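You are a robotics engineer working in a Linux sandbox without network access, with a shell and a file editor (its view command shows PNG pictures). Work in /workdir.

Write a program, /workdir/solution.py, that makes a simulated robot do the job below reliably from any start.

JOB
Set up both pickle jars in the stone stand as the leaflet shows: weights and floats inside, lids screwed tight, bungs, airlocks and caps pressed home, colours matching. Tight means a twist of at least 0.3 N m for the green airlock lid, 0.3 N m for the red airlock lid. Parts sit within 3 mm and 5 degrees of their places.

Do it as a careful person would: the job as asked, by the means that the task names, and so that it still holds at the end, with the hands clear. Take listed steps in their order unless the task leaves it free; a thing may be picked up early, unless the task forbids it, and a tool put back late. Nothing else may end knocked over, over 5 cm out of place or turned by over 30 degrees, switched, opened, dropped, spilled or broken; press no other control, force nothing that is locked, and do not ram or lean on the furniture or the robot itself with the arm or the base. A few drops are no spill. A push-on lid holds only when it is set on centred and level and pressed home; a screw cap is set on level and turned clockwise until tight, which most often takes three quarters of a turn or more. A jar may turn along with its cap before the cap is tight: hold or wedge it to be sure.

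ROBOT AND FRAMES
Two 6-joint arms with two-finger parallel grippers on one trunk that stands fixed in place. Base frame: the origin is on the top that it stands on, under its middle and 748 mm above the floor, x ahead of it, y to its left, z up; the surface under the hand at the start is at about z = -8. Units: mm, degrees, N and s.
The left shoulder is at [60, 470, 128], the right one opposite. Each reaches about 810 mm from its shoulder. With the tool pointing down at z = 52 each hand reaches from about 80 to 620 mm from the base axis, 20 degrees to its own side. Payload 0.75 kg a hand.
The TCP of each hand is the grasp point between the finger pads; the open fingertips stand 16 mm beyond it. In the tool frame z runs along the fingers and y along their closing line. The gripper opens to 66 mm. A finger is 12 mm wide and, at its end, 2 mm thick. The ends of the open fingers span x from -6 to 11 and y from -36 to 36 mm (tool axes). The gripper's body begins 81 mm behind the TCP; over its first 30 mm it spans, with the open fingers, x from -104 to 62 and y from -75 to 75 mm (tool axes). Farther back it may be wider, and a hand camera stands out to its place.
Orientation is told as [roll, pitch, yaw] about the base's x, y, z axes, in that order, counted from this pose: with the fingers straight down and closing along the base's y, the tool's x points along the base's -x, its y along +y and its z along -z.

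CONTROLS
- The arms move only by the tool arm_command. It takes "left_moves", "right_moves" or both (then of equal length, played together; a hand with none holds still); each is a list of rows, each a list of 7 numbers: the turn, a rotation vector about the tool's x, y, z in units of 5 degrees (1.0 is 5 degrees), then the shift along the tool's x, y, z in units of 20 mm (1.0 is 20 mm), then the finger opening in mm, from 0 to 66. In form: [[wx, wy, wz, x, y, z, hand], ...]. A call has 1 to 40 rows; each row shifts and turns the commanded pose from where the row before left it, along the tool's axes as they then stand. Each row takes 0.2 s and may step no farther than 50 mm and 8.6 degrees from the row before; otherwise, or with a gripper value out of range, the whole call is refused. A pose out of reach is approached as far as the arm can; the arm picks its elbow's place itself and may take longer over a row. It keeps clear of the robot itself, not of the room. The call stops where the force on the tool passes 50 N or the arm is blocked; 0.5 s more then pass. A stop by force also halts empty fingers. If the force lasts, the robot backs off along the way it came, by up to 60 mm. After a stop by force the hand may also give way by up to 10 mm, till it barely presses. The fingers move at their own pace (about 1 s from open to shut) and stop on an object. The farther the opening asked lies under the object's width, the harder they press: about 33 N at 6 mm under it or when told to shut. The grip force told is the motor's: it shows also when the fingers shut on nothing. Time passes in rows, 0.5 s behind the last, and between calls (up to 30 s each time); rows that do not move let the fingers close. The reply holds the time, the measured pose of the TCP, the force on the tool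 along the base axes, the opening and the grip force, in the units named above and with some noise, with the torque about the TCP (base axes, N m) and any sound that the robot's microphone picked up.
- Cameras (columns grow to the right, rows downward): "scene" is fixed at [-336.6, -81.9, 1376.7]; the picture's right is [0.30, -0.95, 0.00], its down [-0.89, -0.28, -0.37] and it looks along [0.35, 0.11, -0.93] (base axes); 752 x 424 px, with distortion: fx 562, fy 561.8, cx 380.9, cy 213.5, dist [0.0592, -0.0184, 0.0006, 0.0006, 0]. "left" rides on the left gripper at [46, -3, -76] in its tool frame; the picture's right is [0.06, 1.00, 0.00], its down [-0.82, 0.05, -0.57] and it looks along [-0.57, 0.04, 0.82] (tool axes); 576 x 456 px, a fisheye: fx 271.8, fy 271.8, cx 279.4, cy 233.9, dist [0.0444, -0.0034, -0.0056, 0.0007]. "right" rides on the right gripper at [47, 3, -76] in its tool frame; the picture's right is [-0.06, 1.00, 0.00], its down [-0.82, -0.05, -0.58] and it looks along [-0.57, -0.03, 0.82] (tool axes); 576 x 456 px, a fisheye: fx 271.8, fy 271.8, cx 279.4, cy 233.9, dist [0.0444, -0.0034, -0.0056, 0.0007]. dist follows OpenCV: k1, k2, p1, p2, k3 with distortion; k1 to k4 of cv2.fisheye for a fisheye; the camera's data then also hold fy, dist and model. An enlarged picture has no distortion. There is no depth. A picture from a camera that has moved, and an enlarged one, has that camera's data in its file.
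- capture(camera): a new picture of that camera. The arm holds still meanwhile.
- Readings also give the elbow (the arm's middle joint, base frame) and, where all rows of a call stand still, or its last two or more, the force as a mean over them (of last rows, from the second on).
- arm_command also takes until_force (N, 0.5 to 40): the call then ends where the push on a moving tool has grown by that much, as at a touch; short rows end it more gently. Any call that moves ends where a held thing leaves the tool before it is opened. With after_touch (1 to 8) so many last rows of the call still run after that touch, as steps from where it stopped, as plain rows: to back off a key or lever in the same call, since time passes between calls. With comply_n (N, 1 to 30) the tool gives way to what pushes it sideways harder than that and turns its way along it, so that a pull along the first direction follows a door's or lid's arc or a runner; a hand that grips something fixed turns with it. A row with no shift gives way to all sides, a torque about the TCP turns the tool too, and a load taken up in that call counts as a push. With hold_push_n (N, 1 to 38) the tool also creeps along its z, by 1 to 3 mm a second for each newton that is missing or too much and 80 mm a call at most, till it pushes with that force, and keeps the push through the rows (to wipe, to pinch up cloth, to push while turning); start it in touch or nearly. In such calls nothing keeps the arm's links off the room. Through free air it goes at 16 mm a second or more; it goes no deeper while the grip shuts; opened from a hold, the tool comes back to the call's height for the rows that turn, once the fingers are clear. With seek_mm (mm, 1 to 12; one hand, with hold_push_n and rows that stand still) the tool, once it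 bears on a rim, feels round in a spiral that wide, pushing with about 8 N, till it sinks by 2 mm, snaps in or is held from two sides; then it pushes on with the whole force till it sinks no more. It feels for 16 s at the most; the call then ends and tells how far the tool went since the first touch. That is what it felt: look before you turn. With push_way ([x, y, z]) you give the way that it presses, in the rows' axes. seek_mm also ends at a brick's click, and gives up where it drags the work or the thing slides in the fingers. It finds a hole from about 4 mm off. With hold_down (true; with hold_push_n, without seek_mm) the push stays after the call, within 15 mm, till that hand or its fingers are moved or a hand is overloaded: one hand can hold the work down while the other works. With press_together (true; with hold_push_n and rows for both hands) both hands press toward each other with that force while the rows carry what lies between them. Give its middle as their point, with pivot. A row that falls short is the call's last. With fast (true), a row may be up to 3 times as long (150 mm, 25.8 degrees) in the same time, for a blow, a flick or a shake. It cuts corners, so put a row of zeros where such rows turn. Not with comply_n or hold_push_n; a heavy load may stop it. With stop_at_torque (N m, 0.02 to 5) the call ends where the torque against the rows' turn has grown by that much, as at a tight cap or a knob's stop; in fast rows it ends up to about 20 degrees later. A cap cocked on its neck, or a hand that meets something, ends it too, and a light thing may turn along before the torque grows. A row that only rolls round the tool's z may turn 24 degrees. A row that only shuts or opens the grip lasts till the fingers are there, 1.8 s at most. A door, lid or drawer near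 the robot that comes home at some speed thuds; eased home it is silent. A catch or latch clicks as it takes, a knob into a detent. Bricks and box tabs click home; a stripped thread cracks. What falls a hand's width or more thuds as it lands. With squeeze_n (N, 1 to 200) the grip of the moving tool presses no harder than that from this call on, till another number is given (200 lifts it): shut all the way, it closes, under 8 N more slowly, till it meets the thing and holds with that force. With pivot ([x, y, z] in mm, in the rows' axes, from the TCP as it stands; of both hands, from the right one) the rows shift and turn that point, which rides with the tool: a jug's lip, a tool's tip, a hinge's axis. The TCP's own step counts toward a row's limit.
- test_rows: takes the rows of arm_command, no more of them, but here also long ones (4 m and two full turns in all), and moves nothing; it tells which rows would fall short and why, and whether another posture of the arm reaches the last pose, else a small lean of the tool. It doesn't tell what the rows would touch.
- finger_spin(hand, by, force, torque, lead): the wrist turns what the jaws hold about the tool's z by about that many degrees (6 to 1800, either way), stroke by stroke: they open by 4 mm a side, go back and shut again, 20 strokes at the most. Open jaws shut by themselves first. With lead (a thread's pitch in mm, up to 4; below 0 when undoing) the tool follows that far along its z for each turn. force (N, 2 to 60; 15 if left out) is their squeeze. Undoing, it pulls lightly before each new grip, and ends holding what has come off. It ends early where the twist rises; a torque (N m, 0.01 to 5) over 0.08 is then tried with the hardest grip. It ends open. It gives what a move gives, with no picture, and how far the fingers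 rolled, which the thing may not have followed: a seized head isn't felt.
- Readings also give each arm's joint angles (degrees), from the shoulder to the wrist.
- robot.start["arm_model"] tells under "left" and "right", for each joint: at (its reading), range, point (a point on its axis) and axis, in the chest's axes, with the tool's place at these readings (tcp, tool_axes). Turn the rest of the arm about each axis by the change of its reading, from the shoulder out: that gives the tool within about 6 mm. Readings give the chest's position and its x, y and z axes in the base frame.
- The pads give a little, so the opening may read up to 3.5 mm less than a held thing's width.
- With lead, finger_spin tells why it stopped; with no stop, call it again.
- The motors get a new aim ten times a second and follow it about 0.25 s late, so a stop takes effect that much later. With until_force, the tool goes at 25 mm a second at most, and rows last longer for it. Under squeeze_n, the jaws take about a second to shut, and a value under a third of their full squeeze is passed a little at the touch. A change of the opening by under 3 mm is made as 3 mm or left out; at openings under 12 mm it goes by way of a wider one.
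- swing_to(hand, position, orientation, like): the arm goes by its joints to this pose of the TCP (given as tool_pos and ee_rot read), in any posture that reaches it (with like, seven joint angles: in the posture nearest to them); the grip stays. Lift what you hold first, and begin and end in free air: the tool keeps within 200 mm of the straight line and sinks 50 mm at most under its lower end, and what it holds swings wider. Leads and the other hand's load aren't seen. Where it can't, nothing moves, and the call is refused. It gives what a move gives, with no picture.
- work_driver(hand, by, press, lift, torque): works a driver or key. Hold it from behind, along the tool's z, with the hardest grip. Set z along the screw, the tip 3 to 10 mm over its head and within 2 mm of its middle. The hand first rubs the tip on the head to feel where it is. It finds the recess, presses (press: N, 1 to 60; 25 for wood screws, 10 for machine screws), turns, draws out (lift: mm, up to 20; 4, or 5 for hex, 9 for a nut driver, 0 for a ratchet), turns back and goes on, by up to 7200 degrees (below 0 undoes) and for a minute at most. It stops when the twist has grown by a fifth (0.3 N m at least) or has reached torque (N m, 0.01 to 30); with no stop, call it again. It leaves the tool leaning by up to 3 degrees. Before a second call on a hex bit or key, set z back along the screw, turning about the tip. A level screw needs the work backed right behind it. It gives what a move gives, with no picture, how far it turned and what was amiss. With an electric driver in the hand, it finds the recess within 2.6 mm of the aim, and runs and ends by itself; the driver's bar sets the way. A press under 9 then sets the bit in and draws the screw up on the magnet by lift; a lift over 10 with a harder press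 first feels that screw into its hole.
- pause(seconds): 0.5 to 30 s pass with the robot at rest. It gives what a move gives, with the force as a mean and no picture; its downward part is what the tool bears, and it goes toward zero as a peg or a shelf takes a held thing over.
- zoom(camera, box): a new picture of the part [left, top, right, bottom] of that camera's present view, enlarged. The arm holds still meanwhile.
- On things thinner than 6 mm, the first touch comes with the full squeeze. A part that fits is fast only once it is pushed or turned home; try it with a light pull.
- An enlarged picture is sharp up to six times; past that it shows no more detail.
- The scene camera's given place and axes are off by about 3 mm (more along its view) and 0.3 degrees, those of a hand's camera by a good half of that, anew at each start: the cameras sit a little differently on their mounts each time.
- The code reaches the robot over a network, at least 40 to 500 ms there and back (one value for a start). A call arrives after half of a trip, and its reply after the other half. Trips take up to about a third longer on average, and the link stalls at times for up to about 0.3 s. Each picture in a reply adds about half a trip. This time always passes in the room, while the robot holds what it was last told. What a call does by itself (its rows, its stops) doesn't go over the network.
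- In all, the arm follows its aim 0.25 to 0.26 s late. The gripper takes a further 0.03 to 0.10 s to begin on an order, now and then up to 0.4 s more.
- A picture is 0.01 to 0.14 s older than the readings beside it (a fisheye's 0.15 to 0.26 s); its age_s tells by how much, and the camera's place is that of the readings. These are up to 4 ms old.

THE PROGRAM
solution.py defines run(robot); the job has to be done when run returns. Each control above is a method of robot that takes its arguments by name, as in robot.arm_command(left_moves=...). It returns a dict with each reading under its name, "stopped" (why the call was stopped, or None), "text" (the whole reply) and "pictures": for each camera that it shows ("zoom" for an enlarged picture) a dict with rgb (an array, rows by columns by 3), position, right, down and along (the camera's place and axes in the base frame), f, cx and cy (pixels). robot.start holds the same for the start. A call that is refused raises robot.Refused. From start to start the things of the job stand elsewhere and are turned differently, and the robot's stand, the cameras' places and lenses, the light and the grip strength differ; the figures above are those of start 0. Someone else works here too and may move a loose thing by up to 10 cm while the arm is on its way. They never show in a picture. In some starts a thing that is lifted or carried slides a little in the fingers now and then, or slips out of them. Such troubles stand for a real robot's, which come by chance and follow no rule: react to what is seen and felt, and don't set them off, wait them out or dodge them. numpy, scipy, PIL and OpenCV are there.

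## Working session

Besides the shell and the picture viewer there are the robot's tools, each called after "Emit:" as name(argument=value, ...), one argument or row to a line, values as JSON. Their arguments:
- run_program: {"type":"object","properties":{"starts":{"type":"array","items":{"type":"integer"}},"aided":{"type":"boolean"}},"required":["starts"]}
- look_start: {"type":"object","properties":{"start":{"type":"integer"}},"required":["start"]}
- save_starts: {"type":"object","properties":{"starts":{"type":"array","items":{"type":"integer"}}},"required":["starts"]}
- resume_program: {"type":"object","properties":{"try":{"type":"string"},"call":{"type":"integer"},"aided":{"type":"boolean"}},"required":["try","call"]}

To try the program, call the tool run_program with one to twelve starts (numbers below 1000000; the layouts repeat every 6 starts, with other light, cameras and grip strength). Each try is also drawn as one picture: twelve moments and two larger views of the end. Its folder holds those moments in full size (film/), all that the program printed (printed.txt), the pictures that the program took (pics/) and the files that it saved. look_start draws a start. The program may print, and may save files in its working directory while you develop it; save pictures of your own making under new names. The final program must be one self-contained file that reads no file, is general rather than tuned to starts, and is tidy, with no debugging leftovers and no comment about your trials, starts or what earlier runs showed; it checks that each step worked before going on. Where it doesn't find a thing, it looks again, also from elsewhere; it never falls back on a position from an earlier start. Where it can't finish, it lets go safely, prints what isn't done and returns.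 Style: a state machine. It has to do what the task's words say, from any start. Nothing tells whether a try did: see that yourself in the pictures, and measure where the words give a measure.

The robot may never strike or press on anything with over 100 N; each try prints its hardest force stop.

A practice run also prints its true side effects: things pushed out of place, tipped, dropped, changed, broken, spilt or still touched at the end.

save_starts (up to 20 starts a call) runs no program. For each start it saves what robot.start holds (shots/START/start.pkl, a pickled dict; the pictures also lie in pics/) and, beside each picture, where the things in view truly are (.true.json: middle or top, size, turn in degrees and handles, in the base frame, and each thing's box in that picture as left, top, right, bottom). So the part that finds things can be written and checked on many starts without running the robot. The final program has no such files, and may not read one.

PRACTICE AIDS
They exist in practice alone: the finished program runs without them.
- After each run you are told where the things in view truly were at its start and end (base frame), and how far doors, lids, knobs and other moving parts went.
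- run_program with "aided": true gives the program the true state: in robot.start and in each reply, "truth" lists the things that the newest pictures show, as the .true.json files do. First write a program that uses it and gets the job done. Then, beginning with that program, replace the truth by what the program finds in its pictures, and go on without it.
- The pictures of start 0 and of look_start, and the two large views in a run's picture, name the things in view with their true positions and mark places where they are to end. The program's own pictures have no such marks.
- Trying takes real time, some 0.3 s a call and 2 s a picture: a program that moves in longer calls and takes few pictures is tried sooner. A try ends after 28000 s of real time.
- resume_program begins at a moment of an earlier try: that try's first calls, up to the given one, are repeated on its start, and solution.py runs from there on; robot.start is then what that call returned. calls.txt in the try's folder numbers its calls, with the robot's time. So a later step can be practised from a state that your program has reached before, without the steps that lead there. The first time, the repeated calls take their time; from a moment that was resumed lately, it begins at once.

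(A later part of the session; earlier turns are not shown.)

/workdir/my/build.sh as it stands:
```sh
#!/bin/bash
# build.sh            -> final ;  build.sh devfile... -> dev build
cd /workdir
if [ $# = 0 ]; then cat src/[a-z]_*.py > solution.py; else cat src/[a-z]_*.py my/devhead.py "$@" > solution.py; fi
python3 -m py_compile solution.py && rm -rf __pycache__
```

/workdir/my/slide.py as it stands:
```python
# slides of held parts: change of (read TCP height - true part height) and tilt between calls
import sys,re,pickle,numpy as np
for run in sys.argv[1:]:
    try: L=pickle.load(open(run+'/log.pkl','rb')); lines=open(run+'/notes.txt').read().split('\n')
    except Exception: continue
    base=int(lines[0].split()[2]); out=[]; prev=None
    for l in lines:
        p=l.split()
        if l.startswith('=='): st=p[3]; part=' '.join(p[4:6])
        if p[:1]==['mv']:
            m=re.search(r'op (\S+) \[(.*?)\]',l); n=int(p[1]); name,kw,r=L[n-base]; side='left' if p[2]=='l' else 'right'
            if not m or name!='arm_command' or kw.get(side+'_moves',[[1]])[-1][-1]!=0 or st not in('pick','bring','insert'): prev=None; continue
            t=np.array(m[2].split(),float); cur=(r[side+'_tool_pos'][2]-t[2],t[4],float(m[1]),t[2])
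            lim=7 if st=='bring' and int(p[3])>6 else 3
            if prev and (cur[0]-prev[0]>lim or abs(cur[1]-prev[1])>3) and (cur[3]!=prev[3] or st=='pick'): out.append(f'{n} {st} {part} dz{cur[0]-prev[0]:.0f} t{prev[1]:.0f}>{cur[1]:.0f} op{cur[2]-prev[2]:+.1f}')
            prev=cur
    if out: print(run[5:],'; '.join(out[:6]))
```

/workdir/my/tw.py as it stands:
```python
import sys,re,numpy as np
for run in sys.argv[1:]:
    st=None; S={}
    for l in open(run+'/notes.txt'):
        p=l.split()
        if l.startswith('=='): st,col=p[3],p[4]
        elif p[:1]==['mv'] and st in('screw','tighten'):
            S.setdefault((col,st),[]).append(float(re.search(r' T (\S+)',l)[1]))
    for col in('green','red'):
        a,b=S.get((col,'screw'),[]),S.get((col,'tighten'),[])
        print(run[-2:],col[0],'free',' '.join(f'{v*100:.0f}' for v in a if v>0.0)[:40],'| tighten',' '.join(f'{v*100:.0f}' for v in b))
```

Emit:
run_program(
  starts=[81,82,83,84,85,86,87,88,89,90,91,92],
  aided=false,
)

```text
start 81: the program ran to its end; ended at 927 s after 563 calls; force stops 0; side effects: none; picture: runs/036_start81/film.png
truly, at the start (base frame, mm): jar stand middle [223.0, -15.0, 11.0], turned -93.0 degrees; green tomato jar middle [262.0, 217.0, 70.0], turned -86.0 degrees; pickle weight middle [259.0, 327.0, 17.0], turned -86.0 degrees; airlock float middle [69.0, 261.0, 21.0], turned -86.0 degrees; red pepper jar middle [215.0, -189.0, 70.0], turned -88.0 degrees; pickle weight middle [224.0, -299.0, 17.0], turned -88.0 degrees; airlock float middle [28.0, -255.0, 21.0], turned -88.0 degrees; green airlock lid middle [168.0, 210.0, 15.0], turned -86.0 degrees; green bung middle [88.0, 199.0, 15.0], turned -86.0 degrees; green airlock middle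 [169.0, 325.0, 43.0], turned -86.0 degrees; green airlock cap middle [79.0, 325.0, 10.0], turned -86.0 degrees; red airlock lid middle [120.0, -193.0, 15.0], turned -88.0 degrees; red bung middle [40.0, -191.0, 15.0], turned -88.0 degrees; red airlock middle [135.0, -307.0, 43.0], turned -88.0 degrees; red airlock cap middle [45.0, -317.0, 10.0], turned -88.0 degrees; pickling leaflet middle [438.0, -36.0, 127.0], turned -101.0 degrees
truly, at the end (base frame, mm): jar stand middle [222.0, -14.0, 11.0], turned -93.0 degrees; green tomato jar middle [224.0, 37.0, 72.0], turned -94.0 degrees; pickle weight middle [224.0, 37.0, 121.0], turned 22.0 degrees; red pepper jar middle [219.0, -67.0, 72.0], turned -94.0 degrees; pickle weight middle [219.0, -67.0, 121.0], turned -148.0 degrees; green airlock lid middle [224.0, 37.0, 136.0], turned -26.0 degrees; green bung middle [224.0, 37.0, 149.0], turned -87.0 degrees; green airlock middle [224.0, 37.0, 177.0], turned -88.0 degrees; green airlock cap middle [224.0, 37.0, 211.0], turned -88.0 degrees; red airlock lid middle [219.0, -67.0, 136.0], turned 61.0 degrees; red bung middle [219.0, -67.0, 149.0], turned -91.0 degrees; red airlock middle [219.0, -67.0, 177.0], turned -90.0 degrees; red airlock cap middle [219.0, -67.0, 211.0], turned -90.0 degrees; tomato board middle [169.0, 265.0, 9.0], turned -86.0 degrees; pepper board middle [127.0, -248.0, 9.0], turned -88.0 degrees; checked towel middle [305.0, -599.0, 16.0], its own corners [[277.0, -590.0, -5.0], [402.0, -549.0, -5.0], [407.0, -639.0, -5.0], [156.0, -691.0, -5.0]], 23% lying open
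green weight: it is not where it was
green lid: tight at 0.50 N m
red lid: tight at 0.55 N m
Both jars are set up.

start 82: the program ran to its end; ended at 969 s after 535 calls; force stops 0; side effects: none; picture: runs/036_start82/film.png
truly, at the start (base frame, mm): jar stand middle [168.0, -22.0, 13.0], turned -82.0 degrees; green tomato jar middle [194.0, 178.0, 72.0], turned -85.0 degrees; pickle weight middle [190.0, 288.0, 19.0], turned -85.0 degrees; airlock float middle [0.0, 220.0, 23.0], turned -85.0 degrees; red pepper jar middle [192.0, -202.0, 72.0], turned -92.0 degrees; pickle weight middle [193.0, -312.0, 19.0], turned -92.0 degrees; airlock float middle [0.0, -254.0, 23.0], turned -92.0 degrees; green airlock lid middle [99.0, 170.0, 17.0], turned -85.0 degrees; green bung middle [20.0, 158.0, 16.0], turned -85.0 degrees; green airlock middle [100.0, 285.0, 44.0], turned -85.0 degrees; green airlock cap middle [9.0, 284.0, 12.0], turned -85.0 degrees; red airlock lid middle [97.0, -199.0, 17.0], turned -92.0 degrees; red bung middle [17.0, -191.0, 16.0], turned -92.0 degrees; red airlock middle [103.0, -314.0, 44.0], turned -92.0 degrees; red airlock cap middle [13.0, -317.0, 12.0], turned -92.0 degrees; pickling leaflet middle [381.0, -1.0, 129.0], turned -91.0 degrees
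truly, at the end (base frame, mm): jar stand middle [168.0, -22.0, 13.0], turned -83.0 degrees; green tomato jar middle [161.0, 30.0, 74.0], turned -83.0 degrees; red pepper jar middle [175.0, -72.0, 74.0], turned -82.0 degrees; pickle weight middle [175.0, -73.0, 123.0], turned -147.0 degrees; green airlock lid middle [161.0, 30.0, 137.0], turned 175.0 degrees; green airlock middle [161.0, 30.0, 179.0], turned -87.0 degrees; green airlock cap middle [161.0, 30.0, 213.0], turned -85.0 degrees; red airlock lid middle [175.0, -72.0, 137.0], turned 89.0 degrees; red bung middle [175.0, -72.0, 151.0], turned -93.0 degrees; red airlock middle [175.0, -72.0, 179.0], turned -90.0 degrees; red airlock cap middle [175.0, -72.0, 213.0], turned -95.0 degrees; pepper board middle [100.0, -254.0, 11.0], turned -92.0 degrees; tomato board middle [99.0, 226.0, 11.0], turned -85.0 degrees; checked towel middle [325.0, -611.0, 18.0], its own corners [[297.0, -605.0, -3.0], [416.0, -550.0, -3.0], [431.0, -639.0, -3.0], [188.0, -719.0, -3.0]], 23% lying open; pickling leaflet middle [381.0, -1.0, 129.0], turned -91.0 degrees
red weight: it is not where it was
green lid: tight at 0.53 N m
red lid: tight at 0.48 N m
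Both jars are set up.

start 83: the program ran to its end; ended at 1113 s after 579 calls; force stops 0; side effects: none; picture: runs/036_start83/film.png
truly, at the start (base frame, mm): jar stand middle [130.0, -1.0, 11.0], turned -101.0 degrees; green tomato jar middle [227.0, 190.0, 70.0], turned -89.0 degrees; pickle weight middle [231.0, 300.0, 17.0], turned -89.0 degrees; airlock float middle [37.0, 245.0, 21.0], turned -89.0 degrees; red pepper jar middle [210.0, -191.0, 70.0], turned -100.0 degrees; pickle weight middle [197.0, -300.0, 17.0], turned -100.0 degrees; green airlock lid middle [133.0, 188.0, 15.0], turned -89.0 degrees; green bung middle [53.0, 182.0, 15.0], turned -89.0 degrees; green airlock middle [141.0, 304.0, 43.0], turned -89.0 degrees; green airlock cap middle [51.0, 308.0, 10.0], turned -89.0 degrees; red airlock lid middle [116.0, -175.0, 15.0], turned -100.0 degrees; red bung middle [38.0, -157.0, 15.0], turned -100.0 degrees; red airlock middle [107.0, -290.0, 43.0], turned -100.0 degrees; red airlock cap middle [17.0, -281.0, 10.0], turned -100.0 degrees; pickling leaflet middle [432.0, -45.0, 127.0], turned -94.0 degrees; tomato board middle [137.0, 243.0, 9.0], turned -89.0 degrees
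truly, at the end (base frame, mm): jar stand middle [124.0, -1.0, 11.0], turned -112.0 degrees; green tomato jar middle [144.0, 46.0, 72.0], turned -112.0 degrees; pickle weight middle [144.0, 46.0, 121.0], turned -136.0 degrees; red pepper jar middle [104.0, -50.0, 72.0], turned -113.0 degrees; pickle weight middle [104.0, -51.0, 121.0], turned -159.0 degrees; airlock float middle [105.0, -50.0, 191.0], turned 157.0 degrees; green airlock lid middle [144.0, 46.0, 135.0], turned 169.0 degrees; green bung middle [144.0, 46.0, 149.0], turned -111.0 degrees; green airlock middle [144.0, 46.0, 177.0], turned -91.0 degrees; green airlock cap middle [144.0, 46.0, 211.0], turned -93.0 degrees; red airlock lid middle [104.0, -50.0, 135.0], turned 164.0 degrees; red bung middle [104.0, -50.0, 149.0], turned 15.0 degrees; red airlock middle [104.0, -50.0, 177.0], turned 169.0 degrees; red airlock cap middle [104.0, -50.0, 211.0], turned 168.0 degrees; tomato board middle [136.0, 245.0, 9.0], turned -89.0 degrees; pepper board middle [112.0, -230.0, 9.0], turned -100.0 degrees
green lid: tight at 0.48 N m
red lid: tight at 0.41 N m
Both jars are set up.

start 84: the program ran to its end; ended at 963 s after 566 calls; force stops 0; side effects: none; picture: runs/036_start84/film.png
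truly, at the start (base frame, mm): jar stand middle [149.0, 8.0, 9.0], turned -71.0 degrees; green tomato jar middle [254.0, 225.0, 68.0], turned -84.0 degrees; pickle weight middle [248.0, 335.0, 15.0], turned -84.0 degrees; airlock float middle [59.0, 264.0, 19.0], turned -84.0 degrees; red pepper jar middle [267.0, -188.0, 68.0], turned -94.0 degrees; pickle weight middle [264.0, -298.0, 15.0], turned -94.0 degrees; airlock float middle [74.0, -232.0, 19.0], turned -94.0 degrees; green airlock lid middle [159.0, 216.0, 13.0], turned -84.0 degrees; green bung middle [80.0, 203.0, 13.0], turned -84.0 degrees; green airlock middle [158.0, 331.0, 41.0], turned -84.0 degrees; green airlock cap middle [68.0, 329.0, 8.0], turned -84.0 degrees; red airlock lid middle [173.0, -181.0, 13.0], turned -94.0 degrees; red bung middle [93.0, -170.0, 13.0], turned -94.0 degrees; red airlock middle [174.0, -296.0, 41.0], turned -94.0 degrees; red airlock cap middle [84.0, -296.0, 8.0], turned -94.0 degrees; pickling leaflet middle [452.0, 32.0, 125.0], turned -86.0 degrees
truly, at the end (base frame, mm): jar stand middle [149.0, 7.0, 9.0], turned -71.0 degrees; green tomato jar middle [133.0, 57.0, 70.0], turned -73.0 degrees; pickle weight middle [133.0, 57.0, 119.0], turned -127.0 degrees; red pepper jar middle [166.0, -42.0, 70.0], turned -72.0 degrees; pickle weight middle [166.0, -43.0, 119.0], turned -148.0 degrees; green airlock lid middle [133.0, 57.0, 134.0], turned -156.0 degrees; green bung middle [133.0, 57.0, 147.0], turned -94.0 degrees; green airlock middle [133.0, 57.0, 176.0], turned -87.0 degrees; green airlock cap middle [133.0, 57.0, 209.0], turned -85.0 degrees; red airlock lid middle [166.0, -42.0, 134.0], turned -145.0 degrees; red bung middle [166.0, -42.0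, 147.0], turned -77.0 degrees; red airlock middle [166.0, -42.0, 176.0], turned -97.0 degrees; red airlock cap middle [166.0, -42.0, 209.0], turned -97.0 degrees; tomato board middle [159.0, 272.0, 7.0], turned -84.0 degrees; pepper board middle [173.0, -237.0, 7.0], turned -94.0 degrees; checked towel middle [348.0, -580.0, 15.0], its own corners [[319.0, -572.0, -7.0], [441.0, -523.0, -7.0], [452.0, -613.0, -7.0], [206.0, -682.0, -6.0]], 23% lying open
green lid: tight at 0.68 N m
red lid: tight at 0.56 N m
Both jars are set up.

start 85: the program ran to its end; ended at 917 s after 523 calls; force stops 0; side effects: none; picture: runs/036_start85/film.png
truly, at the start (base frame, mm): jar stand middle [158.0, -9.0, 13.0], turned -68.0 degrees; green tomato jar middle [217.0, 181.0, 72.0], turned -87.0 degrees; pickle weight middle [215.0, 291.0, 19.0], turned -87.0 degrees; airlock float middle [24.0, 228.0, 23.0], turned -87.0 degrees; red pepper jar middle [281.0, -193.0, 72.0], turned -86.0 degrees; pickle weight middle [293.0, -302.0, 19.0], turned -86.0 degrees; green airlock lid middle [122.0, 175.0, 17.0], turned -87.0 degrees; green bung middle [42.0, 166.0, 16.0], turned -87.0 degrees; green airlock middle [125.0, 291.0, 44.0], turned -87.0 degrees; green airlock cap middle [35.0, 291.0, 12.0], turned -87.0 degrees; red airlock lid middle [186.0, -199.0, 17.0], turned -86.0 degrees; red bung middle [106.0, -199.0, 16.0], turned -86.0 degrees; red airlock middle [203.0, -313.0, 44.0], turned -86.0 degrees; red airlock cap middle [114.0, -325.0, 12.0], turned -86.0 degrees; pickling leaflet middle [430.0, -45.0, 128.0], turned -84.0 degrees; pepper board middle [194.0, -254.0, 11.0], turned -86.0 degrees
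truly, at the end (base frame, mm): jar stand middle [158.0, -10.0, 13.0], turned -69.0 degrees; green tomato jar middle [139.0, 39.0, 74.0], turned -70.0 degrees; pickle weight middle [138.0, 39.0, 123.0], turned -125.0 degrees; red pepper jar middle [176.0, -59.0, 74.0], turned -69.0 degrees; pickle weight middle [176.0, -59.0, 123.0], turned -143.0 degrees; airlock float middle [176.0, -59.0, 193.0], turned -82.0 degrees; green airlock lid middle [139.0, 39.0, 137.0], turned 171.0 degrees; green bung middle [139.0, 39.0, 151.0], turned -65.0 degrees; green airlock middle [139.0, 39.0, 179.0], turned -86.0 degrees; green airlock cap middle [139.0, 39.0, 213.0], turned -85.0 degrees; red airlock lid middle [176.0, -59.0, 137.0], turned -147.0 degrees; red bung middle [176.0, -59.0, 151.0], turned -69.0 degrees; red airlock middle [176.0, -59.0, 179.0], turned -85.0 degrees; red airlock cap middle [176.0, -59.0, 213.0], turned -85.0 degrees; pepper board middle [194.0, -255.0, 11.0], turned -86.0 degrees; tomato board middle [124.0, 232.0, 11.0], turned -87.0 degrees
green lid: tight at 0.47 N m
red lid: tight at 0.46 N m
Both jars are set up.

start 86: the program ran to its end; ended at 843 s after 598 calls; force stops 0; side effects: none; picture: runs/036_start86/film.png
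truly, at the start (base frame, mm): jar stand middle [164.0, 13.0, 10.0], turned -69.0 degrees; green tomato jar middle [236.0, 210.0, 69.0], turned -91.0 degrees; pickle weight middle [243.0, 320.0, 16.0], turned -91.0 degrees; airlock float middle [47.0, 270.0, 20.0], turned -91.0 degrees; red pepper jar middle [211.0, -168.0, 69.0], turned -94.0 degrees; pickle weight middle [208.0, -278.0, 16.0], turned -94.0 degrees; airlock float middle [17.0, -211.0, 20.0], turned -94.0 degrees; green airlock lid middle [141.0, 211.0, 14.0], turned -91.0 degrees; green bung middle [61.0, 207.0, 14.0], turned -91.0 degrees; green airlock middle [153.0, 326.0, 42.0], turned -91.0 degrees; green airlock cap middle [63.0, 333.0, 9.0], turned -91.0 degrees; red airlock lid middle [117.0, -160.0, 14.0], turned -94.0 degrees; red bung middle [37.0, -149.0, 14.0], turned -94.0 degrees; red airlock middle [118.0, -276.0, 42.0], turned -94.0 degrees; red airlock cap middle [27.0, -275.0, 9.0], turned -94.0 degrees; checked towel middle [288.0, -589.0, 15.0], its own corners [[260.0, -579.0, -6.0], [386.0, -541.0, -6.0], [389.0, -631.0, -6.0], [138.0, -678.0, -6.0]], 23% lying open
truly, at the end (base frame, mm): jar stand middle [164.0, 13.0, 10.0], turned -69.0 degrees; green tomato jar middle [146.0, 62.0, 71.0], turned -69.0 degrees; pickle weight middle [147.0, 62.0, 120.0], turned -134.0 degrees; red pepper jar middle [183.0, -36.0, 71.0], turned -70.0 degrees; pickle weight middle [183.0, -36.0, 120.0], turned -55.0 degrees; airlock float middle [183.0, -37.0, 190.0], turned -94.0 degrees; green airlock lid middle [146.0, 62.0, 134.0], turned -33.0 degrees; green bung middle [146.0, 62.0, 148.0], turned -119.0 degrees; green airlock middle [146.0, 62.0, 176.0], turned -92.0 degrees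; green airlock cap middle [146.0, 62.0, 210.0], turned -101.0 degrees; red airlock lid middle [183.0, -36.0, 134.0], turned 50.0 degrees; red bung middle [183.0, -36.0, 148.0], turned -98.0 degrees; red airlock middle [183.0, -36.0, 176.0], turned -95.0 degrees; red airlock cap middle [183.0, -36.0, 210.0], turned -96.0 degrees; tomato board middle [147.0, 266.0, 8.0], turned -91.0 degrees; pepper board middle [118.0, -216.0, 8.0], turned -94.0 degrees
green lid: tight at 0.50 N m
red lid: tight at 0.66 N m
Both jars are set up.

start 87: the program ran to its end; ended at 1031 s after 649 calls; force stops 0; side effects: none; picture: runs/036_start87/film.png
truly, at the start (base frame, mm): jar stand middle [223.0, -15.0, 11.0], turned -93.0 degrees; green tomato jar middle [262.0, 217.0, 70.0], turned -86.0 degrees; pickle weight middle [259.0, 327.0, 17.0], turned -86.0 degrees; airlock float middle [69.0, 261.0, 21.0], turned -86.0 degrees; red pepper jar middle [215.0, -189.0, 70.0], turned -88.0 degrees; pickle weight middle [224.0, -299.0, 17.0], turned -88.0 degrees; airlock float middle [28.0, -255.0, 21.0], turned -88.0 degrees; green airlock lid middle [168.0, 210.0, 15.0], turned -86.0 degrees; green bung middle [88.0, 199.0, 15.0], turned -86.0 degrees; green airlock middle [169.0, 325.0, 43.0], turned -86.0 degrees; green airlock cap middle [79.0, 325.0, 10.0], turned -86.0 degrees; red airlock lid middle [120.0, -193.0, 15.0], turned -88.0 degrees; red bung middle [40.0, -191.0, 15.0], turned -88.0 degrees; red airlock middle [135.0, -307.0, 43.0], turned -88.0 degrees; red airlock cap middle [45.0, -317.0, 10.0], turned -88.0 degrees; pickling leaflet middle [438.0, -36.0, 127.0], turned -101.0 degrees
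truly, at the end (base frame, mm): jar stand middle [223.0, -15.0, 11.0], turned -93.0 degrees; green tomato jar middle [225.0, 37.0, 72.0], turned -94.0 degrees; red pepper jar middle [220.0, -67.0, 72.0], turned -95.0 degrees; pickle weight middle [221.0, -66.0, 121.0], turned -149.0 degrees; green airlock lid middle [225.0, 37.0, 136.0], turned -26.0 degrees; green bung middle [225.0, 37.0, 149.0], turned -92.0 degrees; green airlock middle [225.0, 37.0, 177.0], turned -82.0 degrees; green airlock cap middle [225.0, 37.0, 211.0], turned -85.0 degrees; red airlock lid middle [220.0, -67.0, 136.0], turned 62.0 degrees; red bung middle [220.0, -67.0, 149.0], turned -93.0 degrees; red airlock middle [220.0, -67.0, 177.0], turned -89.0 degrees; red airlock cap middle [220.0, -67.0, 211.0], turned -89.0 degrees; tomato board middle [168.0, 266.0, 9.0], turned -86.0 degrees; pepper board middle [127.0, -248.0, 9.0], turned -88.0 degrees; checked towel middle [305.0, -599.0, 16.0], its own corners [[277.0, -590.0, -5.0], [402.0, -549.0, -5.0], [407.0, -639.0, -5.0], [156.0, -691.0, -5.0]], 23% lying open; pickling leaflet middle [438.0, -36.0, 127.0], turned -101.0 degrees
green lid: it does not get tight
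green lid: tight at 0.47 N m
red lid: tight at 0.65 N m
Both jars are set up.

start 88: the program ran to its end; ended at 850 s after 559 calls; force stops 0; side effects: none; picture: runs/036_start88/film.png
truly, at the start (base frame, mm): jar stand middle [168.0, -22.0, 13.0], turned -82.0 degrees; green tomato jar middle [194.0, 178.0, 72.0], turned -85.0 degrees; pickle weight middle [190.0, 288.0, 19.0], turned -85.0 degrees; airlock float middle [0.0, 220.0, 23.0], turned -85.0 degrees; red pepper jar middle [191.0, -202.0, 72.0], turned -92.0 degrees; pickle weight middle [193.0, -312.0, 19.0], turned -92.0 degrees; airlock float middle [0.0, -254.0, 23.0], turned -92.0 degrees; green airlock lid middle [99.0, 170.0, 17.0], turned -85.0 degrees; green bung middle [20.0, 158.0, 16.0], turned -85.0 degrees; green airlock middle [100.0, 285.0, 44.0], turned -85.0 degrees; green airlock cap middle [10.0, 284.0, 12.0], turned -85.0 degrees; red airlock lid middle [97.0, -199.0, 17.0], turned -92.0 degrees; red bung middle [17.0, -191.0, 16.0], turned -92.0 degrees; red airlock middle [103.0, -314.0, 44.0], turned -92.0 degrees; red airlock cap middle [13.0, -317.0, 12.0], turned -92.0 degrees; pickling leaflet middle [381.0, -1.0, 129.0], turned -91.0 degrees
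truly, at the end (base frame, mm): jar stand middle [168.0, -21.0, 13.0], turned -84.0 degrees; green tomato jar middle [161.0, 31.0, 74.0], turned -84.0 degrees; pickle weight middle [161.0, 32.0, 123.0], turned -128.0 degrees; red pepper jar middle [173.0, -74.0, 74.0], turned -84.0 degrees; pickle weight middle [173.0, -75.0, 123.0], turned -60.0 degrees; green airlock lid middle [161.0, 31.0, 137.0], turned -39.0 degrees; green bung middle [161.0, 31.0, 151.0], turned -94.0 degrees; green airlock middle [161.0, 31.0, 179.0], turned -87.0 degrees; green airlock cap middle [161.0, 31.0, 213.0], turned -86.0 degrees; red airlock lid middle [173.0, -74.0, 137.0], turned 69.0 degrees; red bung middle [173.0, -74.0, 151.0], turned -93.0 degrees; red airlock middle [173.0, -74.0, 179.0], turned -95.0 degrees; red airlock cap middle [173.0, -74.0, 213.0], turned -94.0 degrees; pepper board middle [100.0, -255.0, 11.0], turned -92.0 degrees; tomato board middle [100.0, 225.0, 11.0], turned -85.0 degrees; checked towel middle [325.0, -611.0, 18.0], its own corners [[297.0, -605.0, -3.0], [416.0, -550.0, -3.0], [431.0, -639.0, -3.0], [188.0, -719.0, -3.0]], 23% lying open
green lid: tight at 0.47 N m
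red lid: tight at 0.54 N m
Both jars are set up.

start 89: the program ran to its end; ended at 945 s after 536 calls; force stops 0; side effects: none; picture: runs/036_start89/film.png
truly, at the start (base frame, mm): jar stand middle [130.0, -1.0, 11.0], turned -101.0 degrees; green tomato jar middle [228.0, 190.0, 70.0], turned -89.0 degrees; pickle weight middle [231.0, 300.0, 17.0], turned -89.0 degrees; airlock float middle [37.0, 245.0, 21.0], turned -89.0 degrees; red pepper jar middle [210.0, -191.0, 70.0], turned -100.0 degrees; pickle weight middle [197.0, -300.0, 17.0], turned -100.0 degrees; airlock float middle [13.0, -216.0, 21.0], turned -100.0 degrees; green airlock lid middle [133.0, 188.0, 15.0], turned -89.0 degrees; green bung middle [53.0, 182.0, 15.0], turned -89.0 degrees; green airlock middle [141.0, 304.0, 43.0], turned -89.0 degrees; green airlock cap middle [51.0, 308.0, 10.0], turned -89.0 degrees; red airlock lid middle [116.0, -175.0, 15.0], turned -100.0 degrees; red bung middle [38.0, -157.0, 15.0], turned -100.0 degrees; red airlock middle [107.0, -290.0, 43.0], turned -100.0 degrees; red airlock cap middle [17.0, -281.0, 10.0], turned -100.0 degrees; pickling leaflet middle [432.0, -45.0, 127.0], turned -94.0 degrees
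truly, at the end (base frame, mm): jar stand middle [129.0, 0.0, 11.0], turned -102.0 degrees; green tomato jar middle [140.0, 50.0, 72.0], turned -104.0 degrees; pickle weight middle [138.0, 50.0, 121.0], turned -129.0 degrees; red pepper jar middle [118.0, -51.0, 72.0], turned -103.0 degrees; pickle weight middle [118.0, -50.0, 121.0], turned -148.0 degrees; airlock float middle [118.0, -51.0, 191.0], turned -112.0 degrees; green airlock lid middle [140.0, 50.0, 135.0], turned -31.0 degrees; green bung middle [140.0, 50.0, 149.0], turned -112.0 degrees; green airlock middle [140.0, 50.0, 177.0], turned -92.0 degrees; green airlock cap middle [140.0, 50.0, 211.0], turned -92.0 degrees; red airlock lid middle [118.0, -51.0, 135.0], turned -108.0 degrees; red bung middle [118.0, -51.0, 149.0], turned 126.0 degrees; red airlock middle [118.0, -51.0, 177.0], turned -111.0 degrees; red airlock cap middle [118.0, -51.0, 211.0], turned -112.0 degrees; tomato board middle [136.0, 244.0, 9.0], turned -89.0 degrees; pepper board middle [112.0, -230.0, 9.0], turned -100.0 degrees
green lid: tight at 0.47 N m
red lid: tight at 0.43 N m
Both jars are set up.

start 90: the program ran to its end; ended at 834 s after 553 calls; force stops 0; side effects: none; picture: runs/036_start90/film.png
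truly, at the start (base frame, mm): jar stand middle [149.0, 8.0, 9.0], turned -71.0 degrees; green tomato jar middle [254.0, 225.0, 68.0], turned -84.0 degrees; pickle weight middle [248.0, 335.0, 15.0], turned -84.0 degrees; airlock float middle [59.0, 264.0, 19.0], turned -84.0 degrees; red pepper jar middle [267.0, -188.0, 68.0], turned -94.0 degrees; pickle weight middle [264.0, -298.0, 15.0], turned -94.0 degrees; airlock float middle [74.0, -232.0, 19.0], turned -94.0 degrees; green airlock lid middle [159.0, 216.0, 13.0], turned -84.0 degrees; green bung middle [80.0, 203.0, 13.0], turned -84.0 degrees; green airlock middle [158.0, 331.0, 41.0], turned -84.0 degrees; green airlock cap middle [68.0, 329.0, 8.0], turned -84.0 degrees; red airlock lid middle [173.0, -181.0, 13.0], turned -94.0 degrees; red bung middle [93.0, -170.0, 13.0], turned -94.0 degrees; red airlock middle [174.0, -296.0, 41.0], turned -94.0 degrees; red airlock cap middle [84.0, -296.0, 8.0], turned -94.0 degrees; pickling leaflet middle [452.0, 32.0, 125.0], turned -86.0 degrees
truly, at the end (base frame, mm): jar stand middle [149.0, 8.0, 9.0], turned -71.0 degrees; green tomato jar middle [133.0, 57.0, 70.0], turned -73.0 degrees; pickle weight middle [132.0, 57.0, 119.0], turned -36.0 degrees; red pepper jar middle [166.0, -41.0, 70.0], turned -73.0 degrees; pickle weight middle [167.0, -40.0, 119.0], turned -149.0 degrees; airlock float middle [166.0, -42.0, 189.0], turned -96.0 degrees; green airlock lid middle [133.0, 57.0, 134.0], turned -155.0 degrees; green bung middle [133.0, 57.0, 147.0], turned -92.0 degrees; green airlock middle [133.0, 57.0, 176.0], turned -85.0 degrees; green airlock cap middle [133.0, 57.0, 209.0], turned -86.0 degrees; red airlock lid middle [166.0, -41.0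, 134.0], turned 35.0 degrees; red bung middle [166.0, -41.0, 147.0], turned -75.0 degrees; red airlock middle [166.0, -41.0, 176.0], turned -96.0 degrees; red airlock cap middle [166.0, -41.0, 209.0], turned -104.0 degrees; tomato board middle [158.0, 272.0, 7.0], turned -84.0 degrees; pepper board middle [174.0, -236.0, 7.0], turned -94.0 degrees
green lid: tight at 0.55 N m
red lid: tight at 0.62 N m
red cap: it is not where it was
Both jars are set up.

start 91: the program ran to its end; ended at 844 s after 513 calls; force stops 0; side effects: none; picture: runs/036_start91/film.png
truly, at the start (base frame, mm): jar stand middle [158.0, -9.0, 13.0], turned -68.0 degrees; green tomato jar middle [217.0, 181.0, 72.0], turned -87.0 degrees; pickle weight middle [215.0, 291.0, 19.0], turned -87.0 degrees; airlock float middle [24.0, 228.0, 23.0], turned -87.0 degrees; red pepper jar middle [280.0, -193.0, 72.0], turned -86.0 degrees; pickle weight middle [293.0, -302.0, 19.0], turned -86.0 degrees; airlock float middle [95.0, -263.0, 23.0], turned -86.0 degrees; green airlock lid middle [122.0, 175.0, 17.0], turned -87.0 degrees; green bung middle [42.0, 166.0, 16.0], turned -87.0 degrees; green airlock middle [125.0, 291.0, 44.0], turned -87.0 degrees; green airlock cap middle [35.0, 291.0, 12.0], turned -87.0 degrees; red airlock lid middle [186.0, -199.0, 17.0], turned -86.0 degrees; red bung middle [106.0, -199.0, 16.0], turned -86.0 degrees; red airlock middle [203.0, -313.0, 44.0], turned -86.0 degrees; red airlock cap middle [114.0, -325.0, 12.0], turned -86.0 degrees; pickling leaflet middle [430.0, -45.0, 128.0], turned -84.0 degrees
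truly, at the end (base frame, mm): jar stand middle [156.0, -8.0, 13.0], turned -70.0 degrees; green tomato jar middle [139.0, 41.0, 74.0], turned -72.0 degrees; pickle weight middle [139.0, 40.0, 123.0], turned -127.0 degrees; red pepper jar middle [173.0, -58.0, 74.0], turned -70.0 degrees; pickle weight middle [173.0, -58.0, 123.0], turned -145.0 degrees; airlock float middle [173.0, -58.0, 193.0], turned -85.0 degrees; green airlock lid middle [139.0, 41.0, 137.0], turned 176.0 degrees; green bung middle [139.0, 41.0, 151.0], turned -66.0 degrees; green airlock middle [139.0, 41.0, 179.0], turned -82.0 degrees; green airlock cap middle [139.0, 41.0, 213.0], turned -88.0 degrees; red airlock lid middle [173.0, -58.0, 137.0], turned -147.0 degrees; red bung middle [173.0, -58.0, 151.0], turned -66.0 degrees; red airlock middle [173.0, -58.0, 179.0], turned -87.0 degrees; red airlock cap middle [173.0, -58.0, 213.0], turned -85.0 degrees; pepper board middle [194.0, -254.0, 11.0], turned -86.0 degrees; tomato board middle [124.0, 231.0, 11.0], turned -87.0 degrees
green lid: tight at 0.47 N m
red lid: tight at 0.53 N m
Both jars are set up.

start 92: the program ran to its end; ended at 862 s after 604 calls; force stops 0; side effects: none; picture: runs/036_start92/film.png
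truly, at the start (base frame, mm): jar stand middle [164.0, 13.0, 10.0], turned -69.0 degrees; green tomato jar middle [236.0, 210.0, 69.0], turned -91.0 degrees; pickle weight middle [243.0, 320.0, 16.0], turned -91.0 degrees; airlock float middle [47.0, 270.0, 20.0], turned -91.0 degrees; red pepper jar middle [211.0, -168.0, 69.0], turned -94.0 degrees; pickle weight middle [208.0, -278.0, 16.0], turned -94.0 degrees; airlock float middle [17.0, -211.0, 20.0], turned -94.0 degrees; green airlock lid middle [141.0, 211.0, 14.0], turned -91.0 degrees; green bung middle [61.0, 207.0, 14.0], turned -91.0 degrees; green airlock middle [153.0, 326.0, 42.0], turned -91.0 degrees; green airlock cap middle [63.0, 333.0, 9.0], turned -91.0 degrees; red airlock lid middle [117.0, -160.0, 14.0], turned -94.0 degrees; red bung middle [37.0, -149.0, 14.0], turned -94.0 degrees; red airlock middle [118.0, -276.0, 42.0], turned -94.0 degrees; red airlock cap middle [27.0, -275.0, 9.0], turned -94.0 degrees; checked towel middle [288.0, -589.0, 15.0], its own corners [[260.0, -579.0, -6.0], [386.0, -541.0, -6.0], [389.0, -631.0, -6.0], [138.0, -678.0, -6.0]], 23% lying open
truly, at the end (base frame, mm): jar stand middle [164.0, 13.0, 10.0], turned -69.0 degrees; green tomato jar middle [145.0, 61.0, 71.0], turned -71.0 degrees; pickle weight middle [145.0, 60.0, 120.0], turned -137.0 degrees; red pepper jar middle [183.0, -36.0, 71.0], turned -70.0 degrees; pickle weight middle [183.0, -36.0, 120.0], turned -55.0 degrees; airlock float middle [183.0, -37.0, 190.0], turned -95.0 degrees; green airlock lid middle [145.0, 61.0, 134.0], turned -37.0 degrees; green bung middle [145.0, 61.0, 148.0], turned -123.0 degrees; green airlock middle [145.0, 61.0, 176.0], turned -100.0 degrees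; green airlock cap middle [145.0, 61.0, 210.0], turned -103.0 degrees; red airlock lid middle [183.0, -36.0, 134.0], turned 50.0 degrees; red bung middle [183.0, -36.0, 148.0], turned -93.0 degrees; red airlock middle [183.0, -36.0, 176.0], turned -98.0 degrees; red airlock cap middle [183.0, -36.0, 210.0], turned -95.0 degrees; tomato board middle [147.0, 266.0, 8.0], turned -91.0 degrees; pepper board middle [117.0, -216.0, 8.0], turned -94.0 degrees
green lid: it does not get tight
green lid: tight at 0.59 N m
red lid: tight at 0.43 N m
Both jars are set up.
```

```bash
cd /workdir && ls runs/036_start87 runs/036_start87/film; ls runs/036_start87/pics | wc -l; ls runs/036_start87/pics | tail -6; sed -n 150,153p runs/036_start87/calls.txt | cut -c1-400; grep -c snap runs/036_start*/calls.txt
```

```text
runs/036_start87:
calls.txt
film
film.png
pics
printed.txt
solution.py

runs/036_start87/film:
00_0s.png
01_45s.png
02_86s.png
03_122s.png
04_173s.png
05_244s.png
06_321s.png
07_440s.png
08_612s.png
09_756s.png
10_883s.png
11_1031s.png
298
690_zoom.json
690_zoom.png
702_zoom.json
702_zoom.png
703_zoom.json
703_zoom.png
150 244.2 s zoom
151 244.6 s zoom
152 248.4 s arm_command
153 248.7 s test_rows
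runs/036_start81/calls.txt:0
runs/036_start82/calls.txt:0
runs/036_start83/calls.txt:0
runs/036_start84/calls.txt:0
runs/036_start85/calls.txt:0
runs/036_start86/calls.txt:0
runs/036_start87/calls.txt:0
runs/036_start88/calls.txt:0
runs/036_start89/calls.txt:0
runs/036_start90/calls.txt:0
runs/036_start91/calls.txt:0
runs/036_start92/calls.txt:0
```

View /workdir/runs/036_start83/film.png

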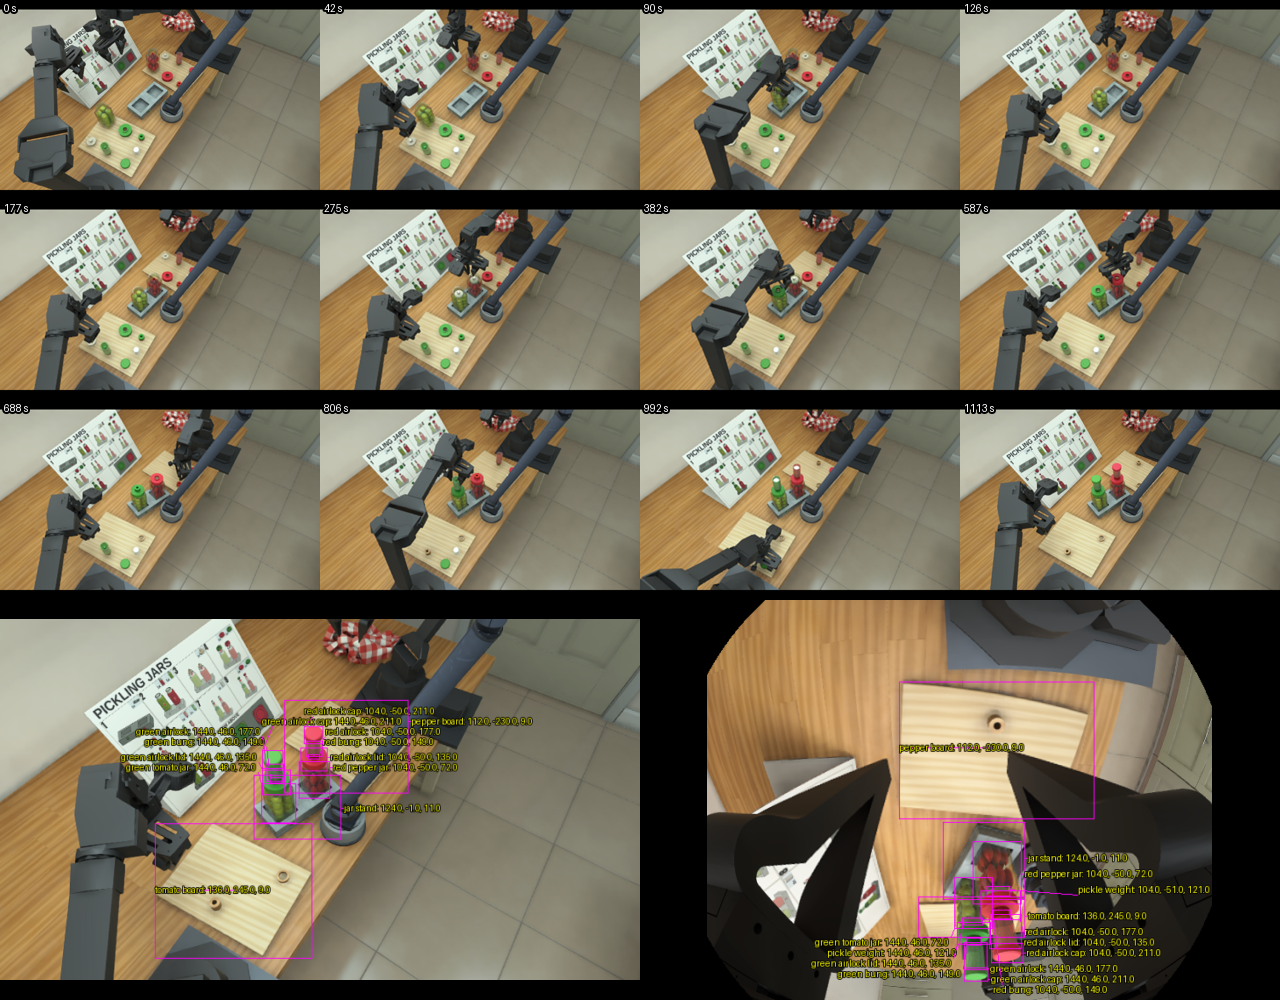

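```bash
cd /workdir && cp solution.py my/final_036.py && my/build.sh my/full.py
```

```text
(no output)
```

Emit:
run_program(
  starts=[83,87,92],
  aided=true,
)

```text
start 83: the program ran to its end; ended at 1145 s after 579 calls; force stops 0; side effects: none; picture: runs/037_start83/film.png
truly, at the start (base frame, mm): jar stand middle [130.0, -1.0, 11.0], turned -101.0 degrees; green tomato jar middle [227.0, 190.0, 70.0], turned -89.0 degrees; pickle weight middle [231.0, 300.0, 17.0], turned -89.0 degrees; airlock float middle [37.0, 245.0, 21.0], turned -89.0 degrees; red pepper jar middle [210.0, -191.0, 70.0], turned -100.0 degrees; pickle weight middle [197.0, -300.0, 17.0], turned -100.0 degrees; green airlock lid middle [133.0, 188.0, 15.0], turned -89.0 degrees; green bung middle [53.0, 182.0, 15.0], turned -89.0 degrees; green airlock middle [141.0, 304.0, 43.0], turned -89.0 degrees; green airlock cap middle [51.0, 308.0, 10.0], turned -89.0 degrees; red airlock lid middle [116.0, -175.0, 15.0], turned -100.0 degrees; red bung middle [38.0, -157.0, 15.0], turned -100.0 degrees; red airlock middle [107.0, -290.0, 43.0], turned -100.0 degrees; red airlock cap middle [17.0, -281.0, 10.0], turned -100.0 degrees; pickling leaflet middle [432.0, -45.0, 127.0], turned -94.0 degrees; tomato board middle [137.0, 243.0, 9.0], turned -89.0 degrees
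truly, at the end (base frame, mm): jar stand middle [125.0, 3.0, 11.0], turned -111.0 degrees; green tomato jar middle [143.0, 52.0, 72.0], turned -112.0 degrees; pickle weight middle [143.0, 52.0, 121.0], turned -136.0 degrees; red pepper jar middle [106.0, -46.0, 72.0], turned -112.0 degrees; pickle weight middle [106.0, -45.0, 121.0], turned -157.0 degrees; airlock float middle [106.0, -46.0, 191.0], turned 166.0 degrees; green airlock lid middle [143.0, 52.0, 135.0], turned 168.0 degrees; green bung middle [143.0, 52.0, 149.0], turned -117.0 degrees; green airlock middle [143.0, 52.0, 177.0], turned -90.0 degrees; green airlock cap middle [143.0, 52.0, 211.0], turned -91.0 degrees; red airlock lid middle [106.0, -46.0, 136.0], turned -128.0 degrees; red bung middle [106.0, -46.0, 149.0], turned 35.0 degrees; red airlock middle [106.0, -46.0, 177.0], turned 168.0 degrees; red airlock cap middle [106.0, -46.0, 211.0], turned 169.0 degrees; tomato board middle [137.0, 244.0, 9.0], turned -89.0 degrees; pepper board middle [112.0, -230.0, 9.0], turned -100.0 degrees
Both jars are set up.

start 87: the program ran to its end; ended at 1086 s after 666 calls; force stops 0; side effects: none; picture: runs/037_start87/film.png
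truly, at the start (base frame, mm): jar stand middle [223.0, -15.0, 11.0], turned -93.0 degrees; green tomato jar middle [262.0, 217.0, 70.0], turned -86.0 degrees; pickle weight middle [259.0, 327.0, 17.0], turned -86.0 degrees; airlock float middle [69.0, 261.0, 21.0], turned -86.0 degrees; red pepper jar middle [215.0, -189.0, 70.0], turned -88.0 degrees; pickle weight middle [224.0, -299.0, 17.0], turned -88.0 degrees; airlock float middle [28.0, -255.0, 21.0], turned -88.0 degrees; green airlock lid middle [168.0, 210.0, 15.0], turned -86.0 degrees; green bung middle [88.0, 199.0, 15.0], turned -86.0 degrees; green airlock middle [169.0, 325.0, 43.0], turned -86.0 degrees; green airlock cap middle [79.0, 325.0, 10.0], turned -86.0 degrees; red airlock lid middle [120.0, -193.0, 15.0], turned -88.0 degrees; red bung middle [40.0, -191.0, 15.0], turned -88.0 degrees; red airlock middle [135.0, -307.0, 43.0], turned -88.0 degrees; red airlock cap middle [45.0, -317.0, 10.0], turned -88.0 degrees; pickling leaflet middle [438.0, -36.0, 127.0], turned -101.0 degrees
truly, at the end (base frame, mm): jar stand middle [223.0, -15.0, 11.0], turned -93.0 degrees; green tomato jar middle [225.0, 37.0, 72.0], turned -94.0 degrees; red pepper jar middle [219.0, -67.0, 72.0], turned -93.0 degrees; pickle weight middle [218.0, -68.0, 121.0], turned 153.0 degrees; green airlock lid middle [225.0, 37.0, 136.0], turned -25.0 degrees; green bung middle [225.0, 37.0, 149.0], turned -93.0 degrees; green airlock middle [225.0, 37.0, 177.0], turned -80.0 degrees; green airlock cap middle [225.0, 37.0, 211.0], turned -82.0 degrees; red airlock lid middle [219.0, -67.0, 136.0], turned 63.0 degrees; red bung middle [219.0, -67.0, 149.0], turned -91.0 degrees; red airlock middle [219.0,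 -67.0, 177.0], turned -87.0 degrees; red airlock cap middle [219.0, -67.0, 211.0], turned -85.0 degrees; tomato board middle [169.0, 266.0, 9.0], turned -86.0 degrees; pepper board middle [127.0, -248.0, 9.0], turned -88.0 degrees; checked towel middle [305.0, -599.0, 16.0], its own corners [[277.0, -590.0, -5.0], [402.0, -549.0, -5.0], [407.0, -639.0, -5.0], [156.0, -691.0, -5.0]], 23% lying open; pickling leaflet middle [438.0, -36.0, 127.0], turned -101.0 degrees
Both jars are set up.

start 92: the program ran to its end; ended at 954 s after 658 calls; force stops 0; side effects: none; picture: runs/037_start92/film.png
truly, at the start (base frame, mm): jar stand middle [164.0, 13.0, 10.0], turned -69.0 degrees; green tomato jar middle [236.0, 210.0, 69.0], turned -91.0 degrees; pickle weight middle [243.0, 320.0, 16.0], turned -91.0 degrees; airlock float middle [47.0, 270.0, 20.0], turned -91.0 degrees; red pepper jar middle [211.0, -168.0, 69.0], turned -94.0 degrees; pickle weight middle [208.0, -278.0, 16.0], turned -94.0 degrees; airlock float middle [17.0, -211.0, 20.0], turned -94.0 degrees; green airlock lid middle [141.0, 211.0, 14.0], turned -91.0 degrees; green bung middle [61.0, 207.0, 14.0], turned -91.0 degrees; green airlock middle [153.0, 326.0, 42.0], turned -91.0 degrees; green airlock cap middle [63.0, 333.0, 9.0], turned -91.0 degrees; red airlock lid middle [117.0, -160.0, 14.0], turned -94.0 degrees; red bung middle [37.0, -149.0, 14.0], turned -94.0 degrees; red airlock middle [118.0, -276.0, 42.0], turned -94.0 degrees; red airlock cap middle [27.0, -275.0, 9.0], turned -94.0 degrees; checked towel middle [288.0, -589.0, 15.0], its own corners [[260.0, -579.0, -6.0], [386.0, -541.0, -6.0], [389.0, -631.0, -6.0], [138.0, -678.0, -6.0]],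 23% lying open
truly, at the end (base frame, mm): jar stand middle [164.0, 13.0, 10.0], turned -69.0 degrees; green tomato jar middle [145.0, 62.0, 71.0], turned -70.0 degrees; pickle weight middle [146.0, 62.0, 120.0], turned -125.0 degrees; red pepper jar middle [183.0, -36.0, 71.0], turned -70.0 degrees; pickle weight middle [185.0, -35.0, 120.0], turned -55.0 degrees; airlock float middle [183.0, -35.0, 190.0], turned -96.0 degrees; green airlock lid middle [145.0, 62.0, 134.0], turned -33.0 degrees; green bung middle [145.0, 62.0, 148.0], turned -115.0 degrees; green airlock middle [145.0, 62.0, 176.0], turned -95.0 degrees; green airlock cap middle [146.0, 62.0, 211.0], turned -91.0 degrees; red airlock lid middle [183.0, -36.0, 134.0], turned 44.0 degrees; red bung middle [183.0, -36.0, 148.0], turned -92.0 degrees; red airlock middle [183.0, -36.0, 176.0], turned -96.0 degrees; red airlock cap middle [183.0, -36.0, 210.0], turned -95.0 degrees; tomato board middle [147.0, 266.0, 8.0], turned -91.0 degrees; pepper board middle [117.0, -216.0, 8.0], turned -94.0 degrees
Both jars are set up.
```

```bash
cd /workdir && cp my/final_036.py solution.py && python3 my/sum.py runs/037_start* | cut -c1-330; python3 my/tw.py runs/037_start*; python3 my/slide.py runs/037_start83 | cut -c1-200 | head -20; grep -n "^==" runs/037_start83/notes.txt | grep -E "tighten|release.*lid"
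```

```text
037_start83 {'snap': 6} Fmax 32  truth ok | turned 553 twist 0.50; turned 560 twist 0.39 | 207 lid:F 0.07/1.00 s0.6 c0.1 | setbacks ['207 red lid: it is not where it was']
037_start87 {'snap': 6} Fmax 34 tamptamptamptamptamp truth ok | green jar [ 0. -0.3 1.7] t0.5 ; turned 545 twist 0.56; turned 549 twist 0.58; red bung [0.1 0.1 1.7] t0.1 ; green airlock [0.4 0.2 1.8] t0.1 ; red airlock [-0.6 0.2 2.2] t0.1  | 127 weight:F 0.08/1.00 s1.3 c0.7 | setbacks ['127 red weight: it is not where it was']
037_start92 {'snap': 6} Fmax 34 tamptamp truth ok | turned 551 twist 0.38; turned 554 twist 0.49; green bung [ 0.1 -0.1 1.8] t0.1 ; red bung [ 0.1 -0.1 1.7] t0.2  | 77 jar:F 0.35/0.91 s2.3 c0.7; 83 jar:F 0.42/1.00 s2.8 c0.8; 583 cap:F 0.05/1.00 s0.7 c0.0 | setbacks ['77 red jar: it sits wrongly between the fingers', '83 red jar:
83 g free 7 4 3 5 2 8 | tighten 3 9 12 28 26 30 34 31 35 37 41 47 46 44 43 42 46 47 43 49 51 7
83 r free 5 5 1 7 1 6 2 5 3 1 11 4 7 | tighten 0 3 -3 3 6 7 5 3 8 -3 -1 -3 3 14 23 21 23 27 33 36 33 31 38 40 5
87 g free 11 3 2 3 1 4 3 3 9 | tighten 5 9 11 28 30 31 37 39 41 43 43 45 46 45 44 44 68 3
87 r free 4 8 3 1 5 5 6 1 3 5 2 2 9 | tighten 9 10 15 15 24 26 32 29 28 34 39 34 43 43 44 47 48 50 47 51 65 16
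92 g free 11 8 1 5 8 2 5 | tighten 8 5 16 24 26 25 32 26 33 37 35 34 37 39 36 30 20 27 35 40 35 39 37 16
92 r free 9 4 2 3 3 4 3 3 4 | tighten 5 3 5 18 25 30 32 26 31 33 40 40 33 35 40 42 27 19 30 42 57 -2
037_start83 533 insert green cap dz-1 t2>6 op+0.0
198:== call 173 tighten green lid t 362.7
222:== call 195 release green lid t 397.7
303:== call 267 tighten red lid t 579.2
330:== call 292 release red lid t 623.7
```

```bash
cd /workdir && grep -n "^==" runs/037_start92/notes.txt | grep -E "tighten|release.*lid"; cat my/st.py | head -20; cat my/drift.py | head -30
```

```text
267:== call 238 tighten green lid t 377.2
293:== call 262 release green lid t 406.8
346:== call 308 tighten red lid t 504.0
370:== call 330 release red lid t 531.5
# load states of full runs offline
import sys,glob,re,os
exec(''.join(open(f).read() for f in sorted(glob.glob('/workdir/src/[a-z]_*.py')))+open('/workdir/my/devhead.py').read())
class Dummy: base=0
def states(run):
    out=[]
    for l in open(f'/workdir/runs/{run}/notes.txt'):
        if l.startswith('== call'): p=l.split(); out.append((int(p[2]),p[3],' '.join(p[4:-2])))
    return out
def state(run,n):
    job=load(f'/workdir/runs/{run}/state_{n}.pkl',Dummy())[0]
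    for t in job.world.things: t.__dict__.setdefault('base',None)
    return job
@functools.lru_cache(20)
def runlog(run): return pickle.load(open(f'/workdir/runs/{run}/log.pkl','rb'))
def view(run,n,job):
    L=runlog(run); name,kw,r=L[n]; (c,p),=r['pictures'].items(); arm=[a for a in job.world.arms if a.side==kw['camera']][0]
    last=next(L[k][2] for k in range(n,-1,-1) if 'left_tool_pos' in L[k][2]); arm.read(dict(last,stopped=None))
    p=dict(p,rgb=cv2.imread(picfile(run,n))[:,:,::-1].copy())
    return View(p,arm,arm.linkage.solve(camera_pose(p)@inverse(arm.linkage.lens),arm.joints))
# calls in which a weight/float moves >=1.9 mm relative to its jar
import sys,pickle,numpy as np,collections
C=collections.Counter()
for run in sys.argv[1:]:
    L=pickle.load(open(run+'/log.pkl','rb')); S=[(int(l.split()[2]),' '.join(l.split()[3:6])) for l in open(run+'/notes.txt') if l.startswith('==')]
    P={}; out=[]
    for n,(_,_,r) in enumerate(L):
        T=[t for t in r.get('truth') or [] if 'size' in t]
        for t in T:
            k=t['name'].split()[-1]
            if k in('weight','float'):
                for j in T:
                    if j['name'].split()[-1]==('lid' if k=='weight' else 'airlock'):
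                        d=np.subtract(t['centre'],j['centre'])
                        if np.linalg.norm(d[:2])<6 and abs(d[2]-(-17 if k=='weight' else 13.5))<(3.6 if k=='weight' else 1.1):
                            key=k+j['name'][0]
                            if key in P and np.linalg.norm(d[:2]-P[key])>1.9:
                                st=[s for m,s in S if m<n][-1]; out.append(f'{n} {st} {P[key].astype(int)}>{d[:2].astype(int)}'); C[k,*st.split()[::2]]+=1
                            P[key]=d[:2]
    if out: print(run[5:],'; '.join(out))
print(C)
```

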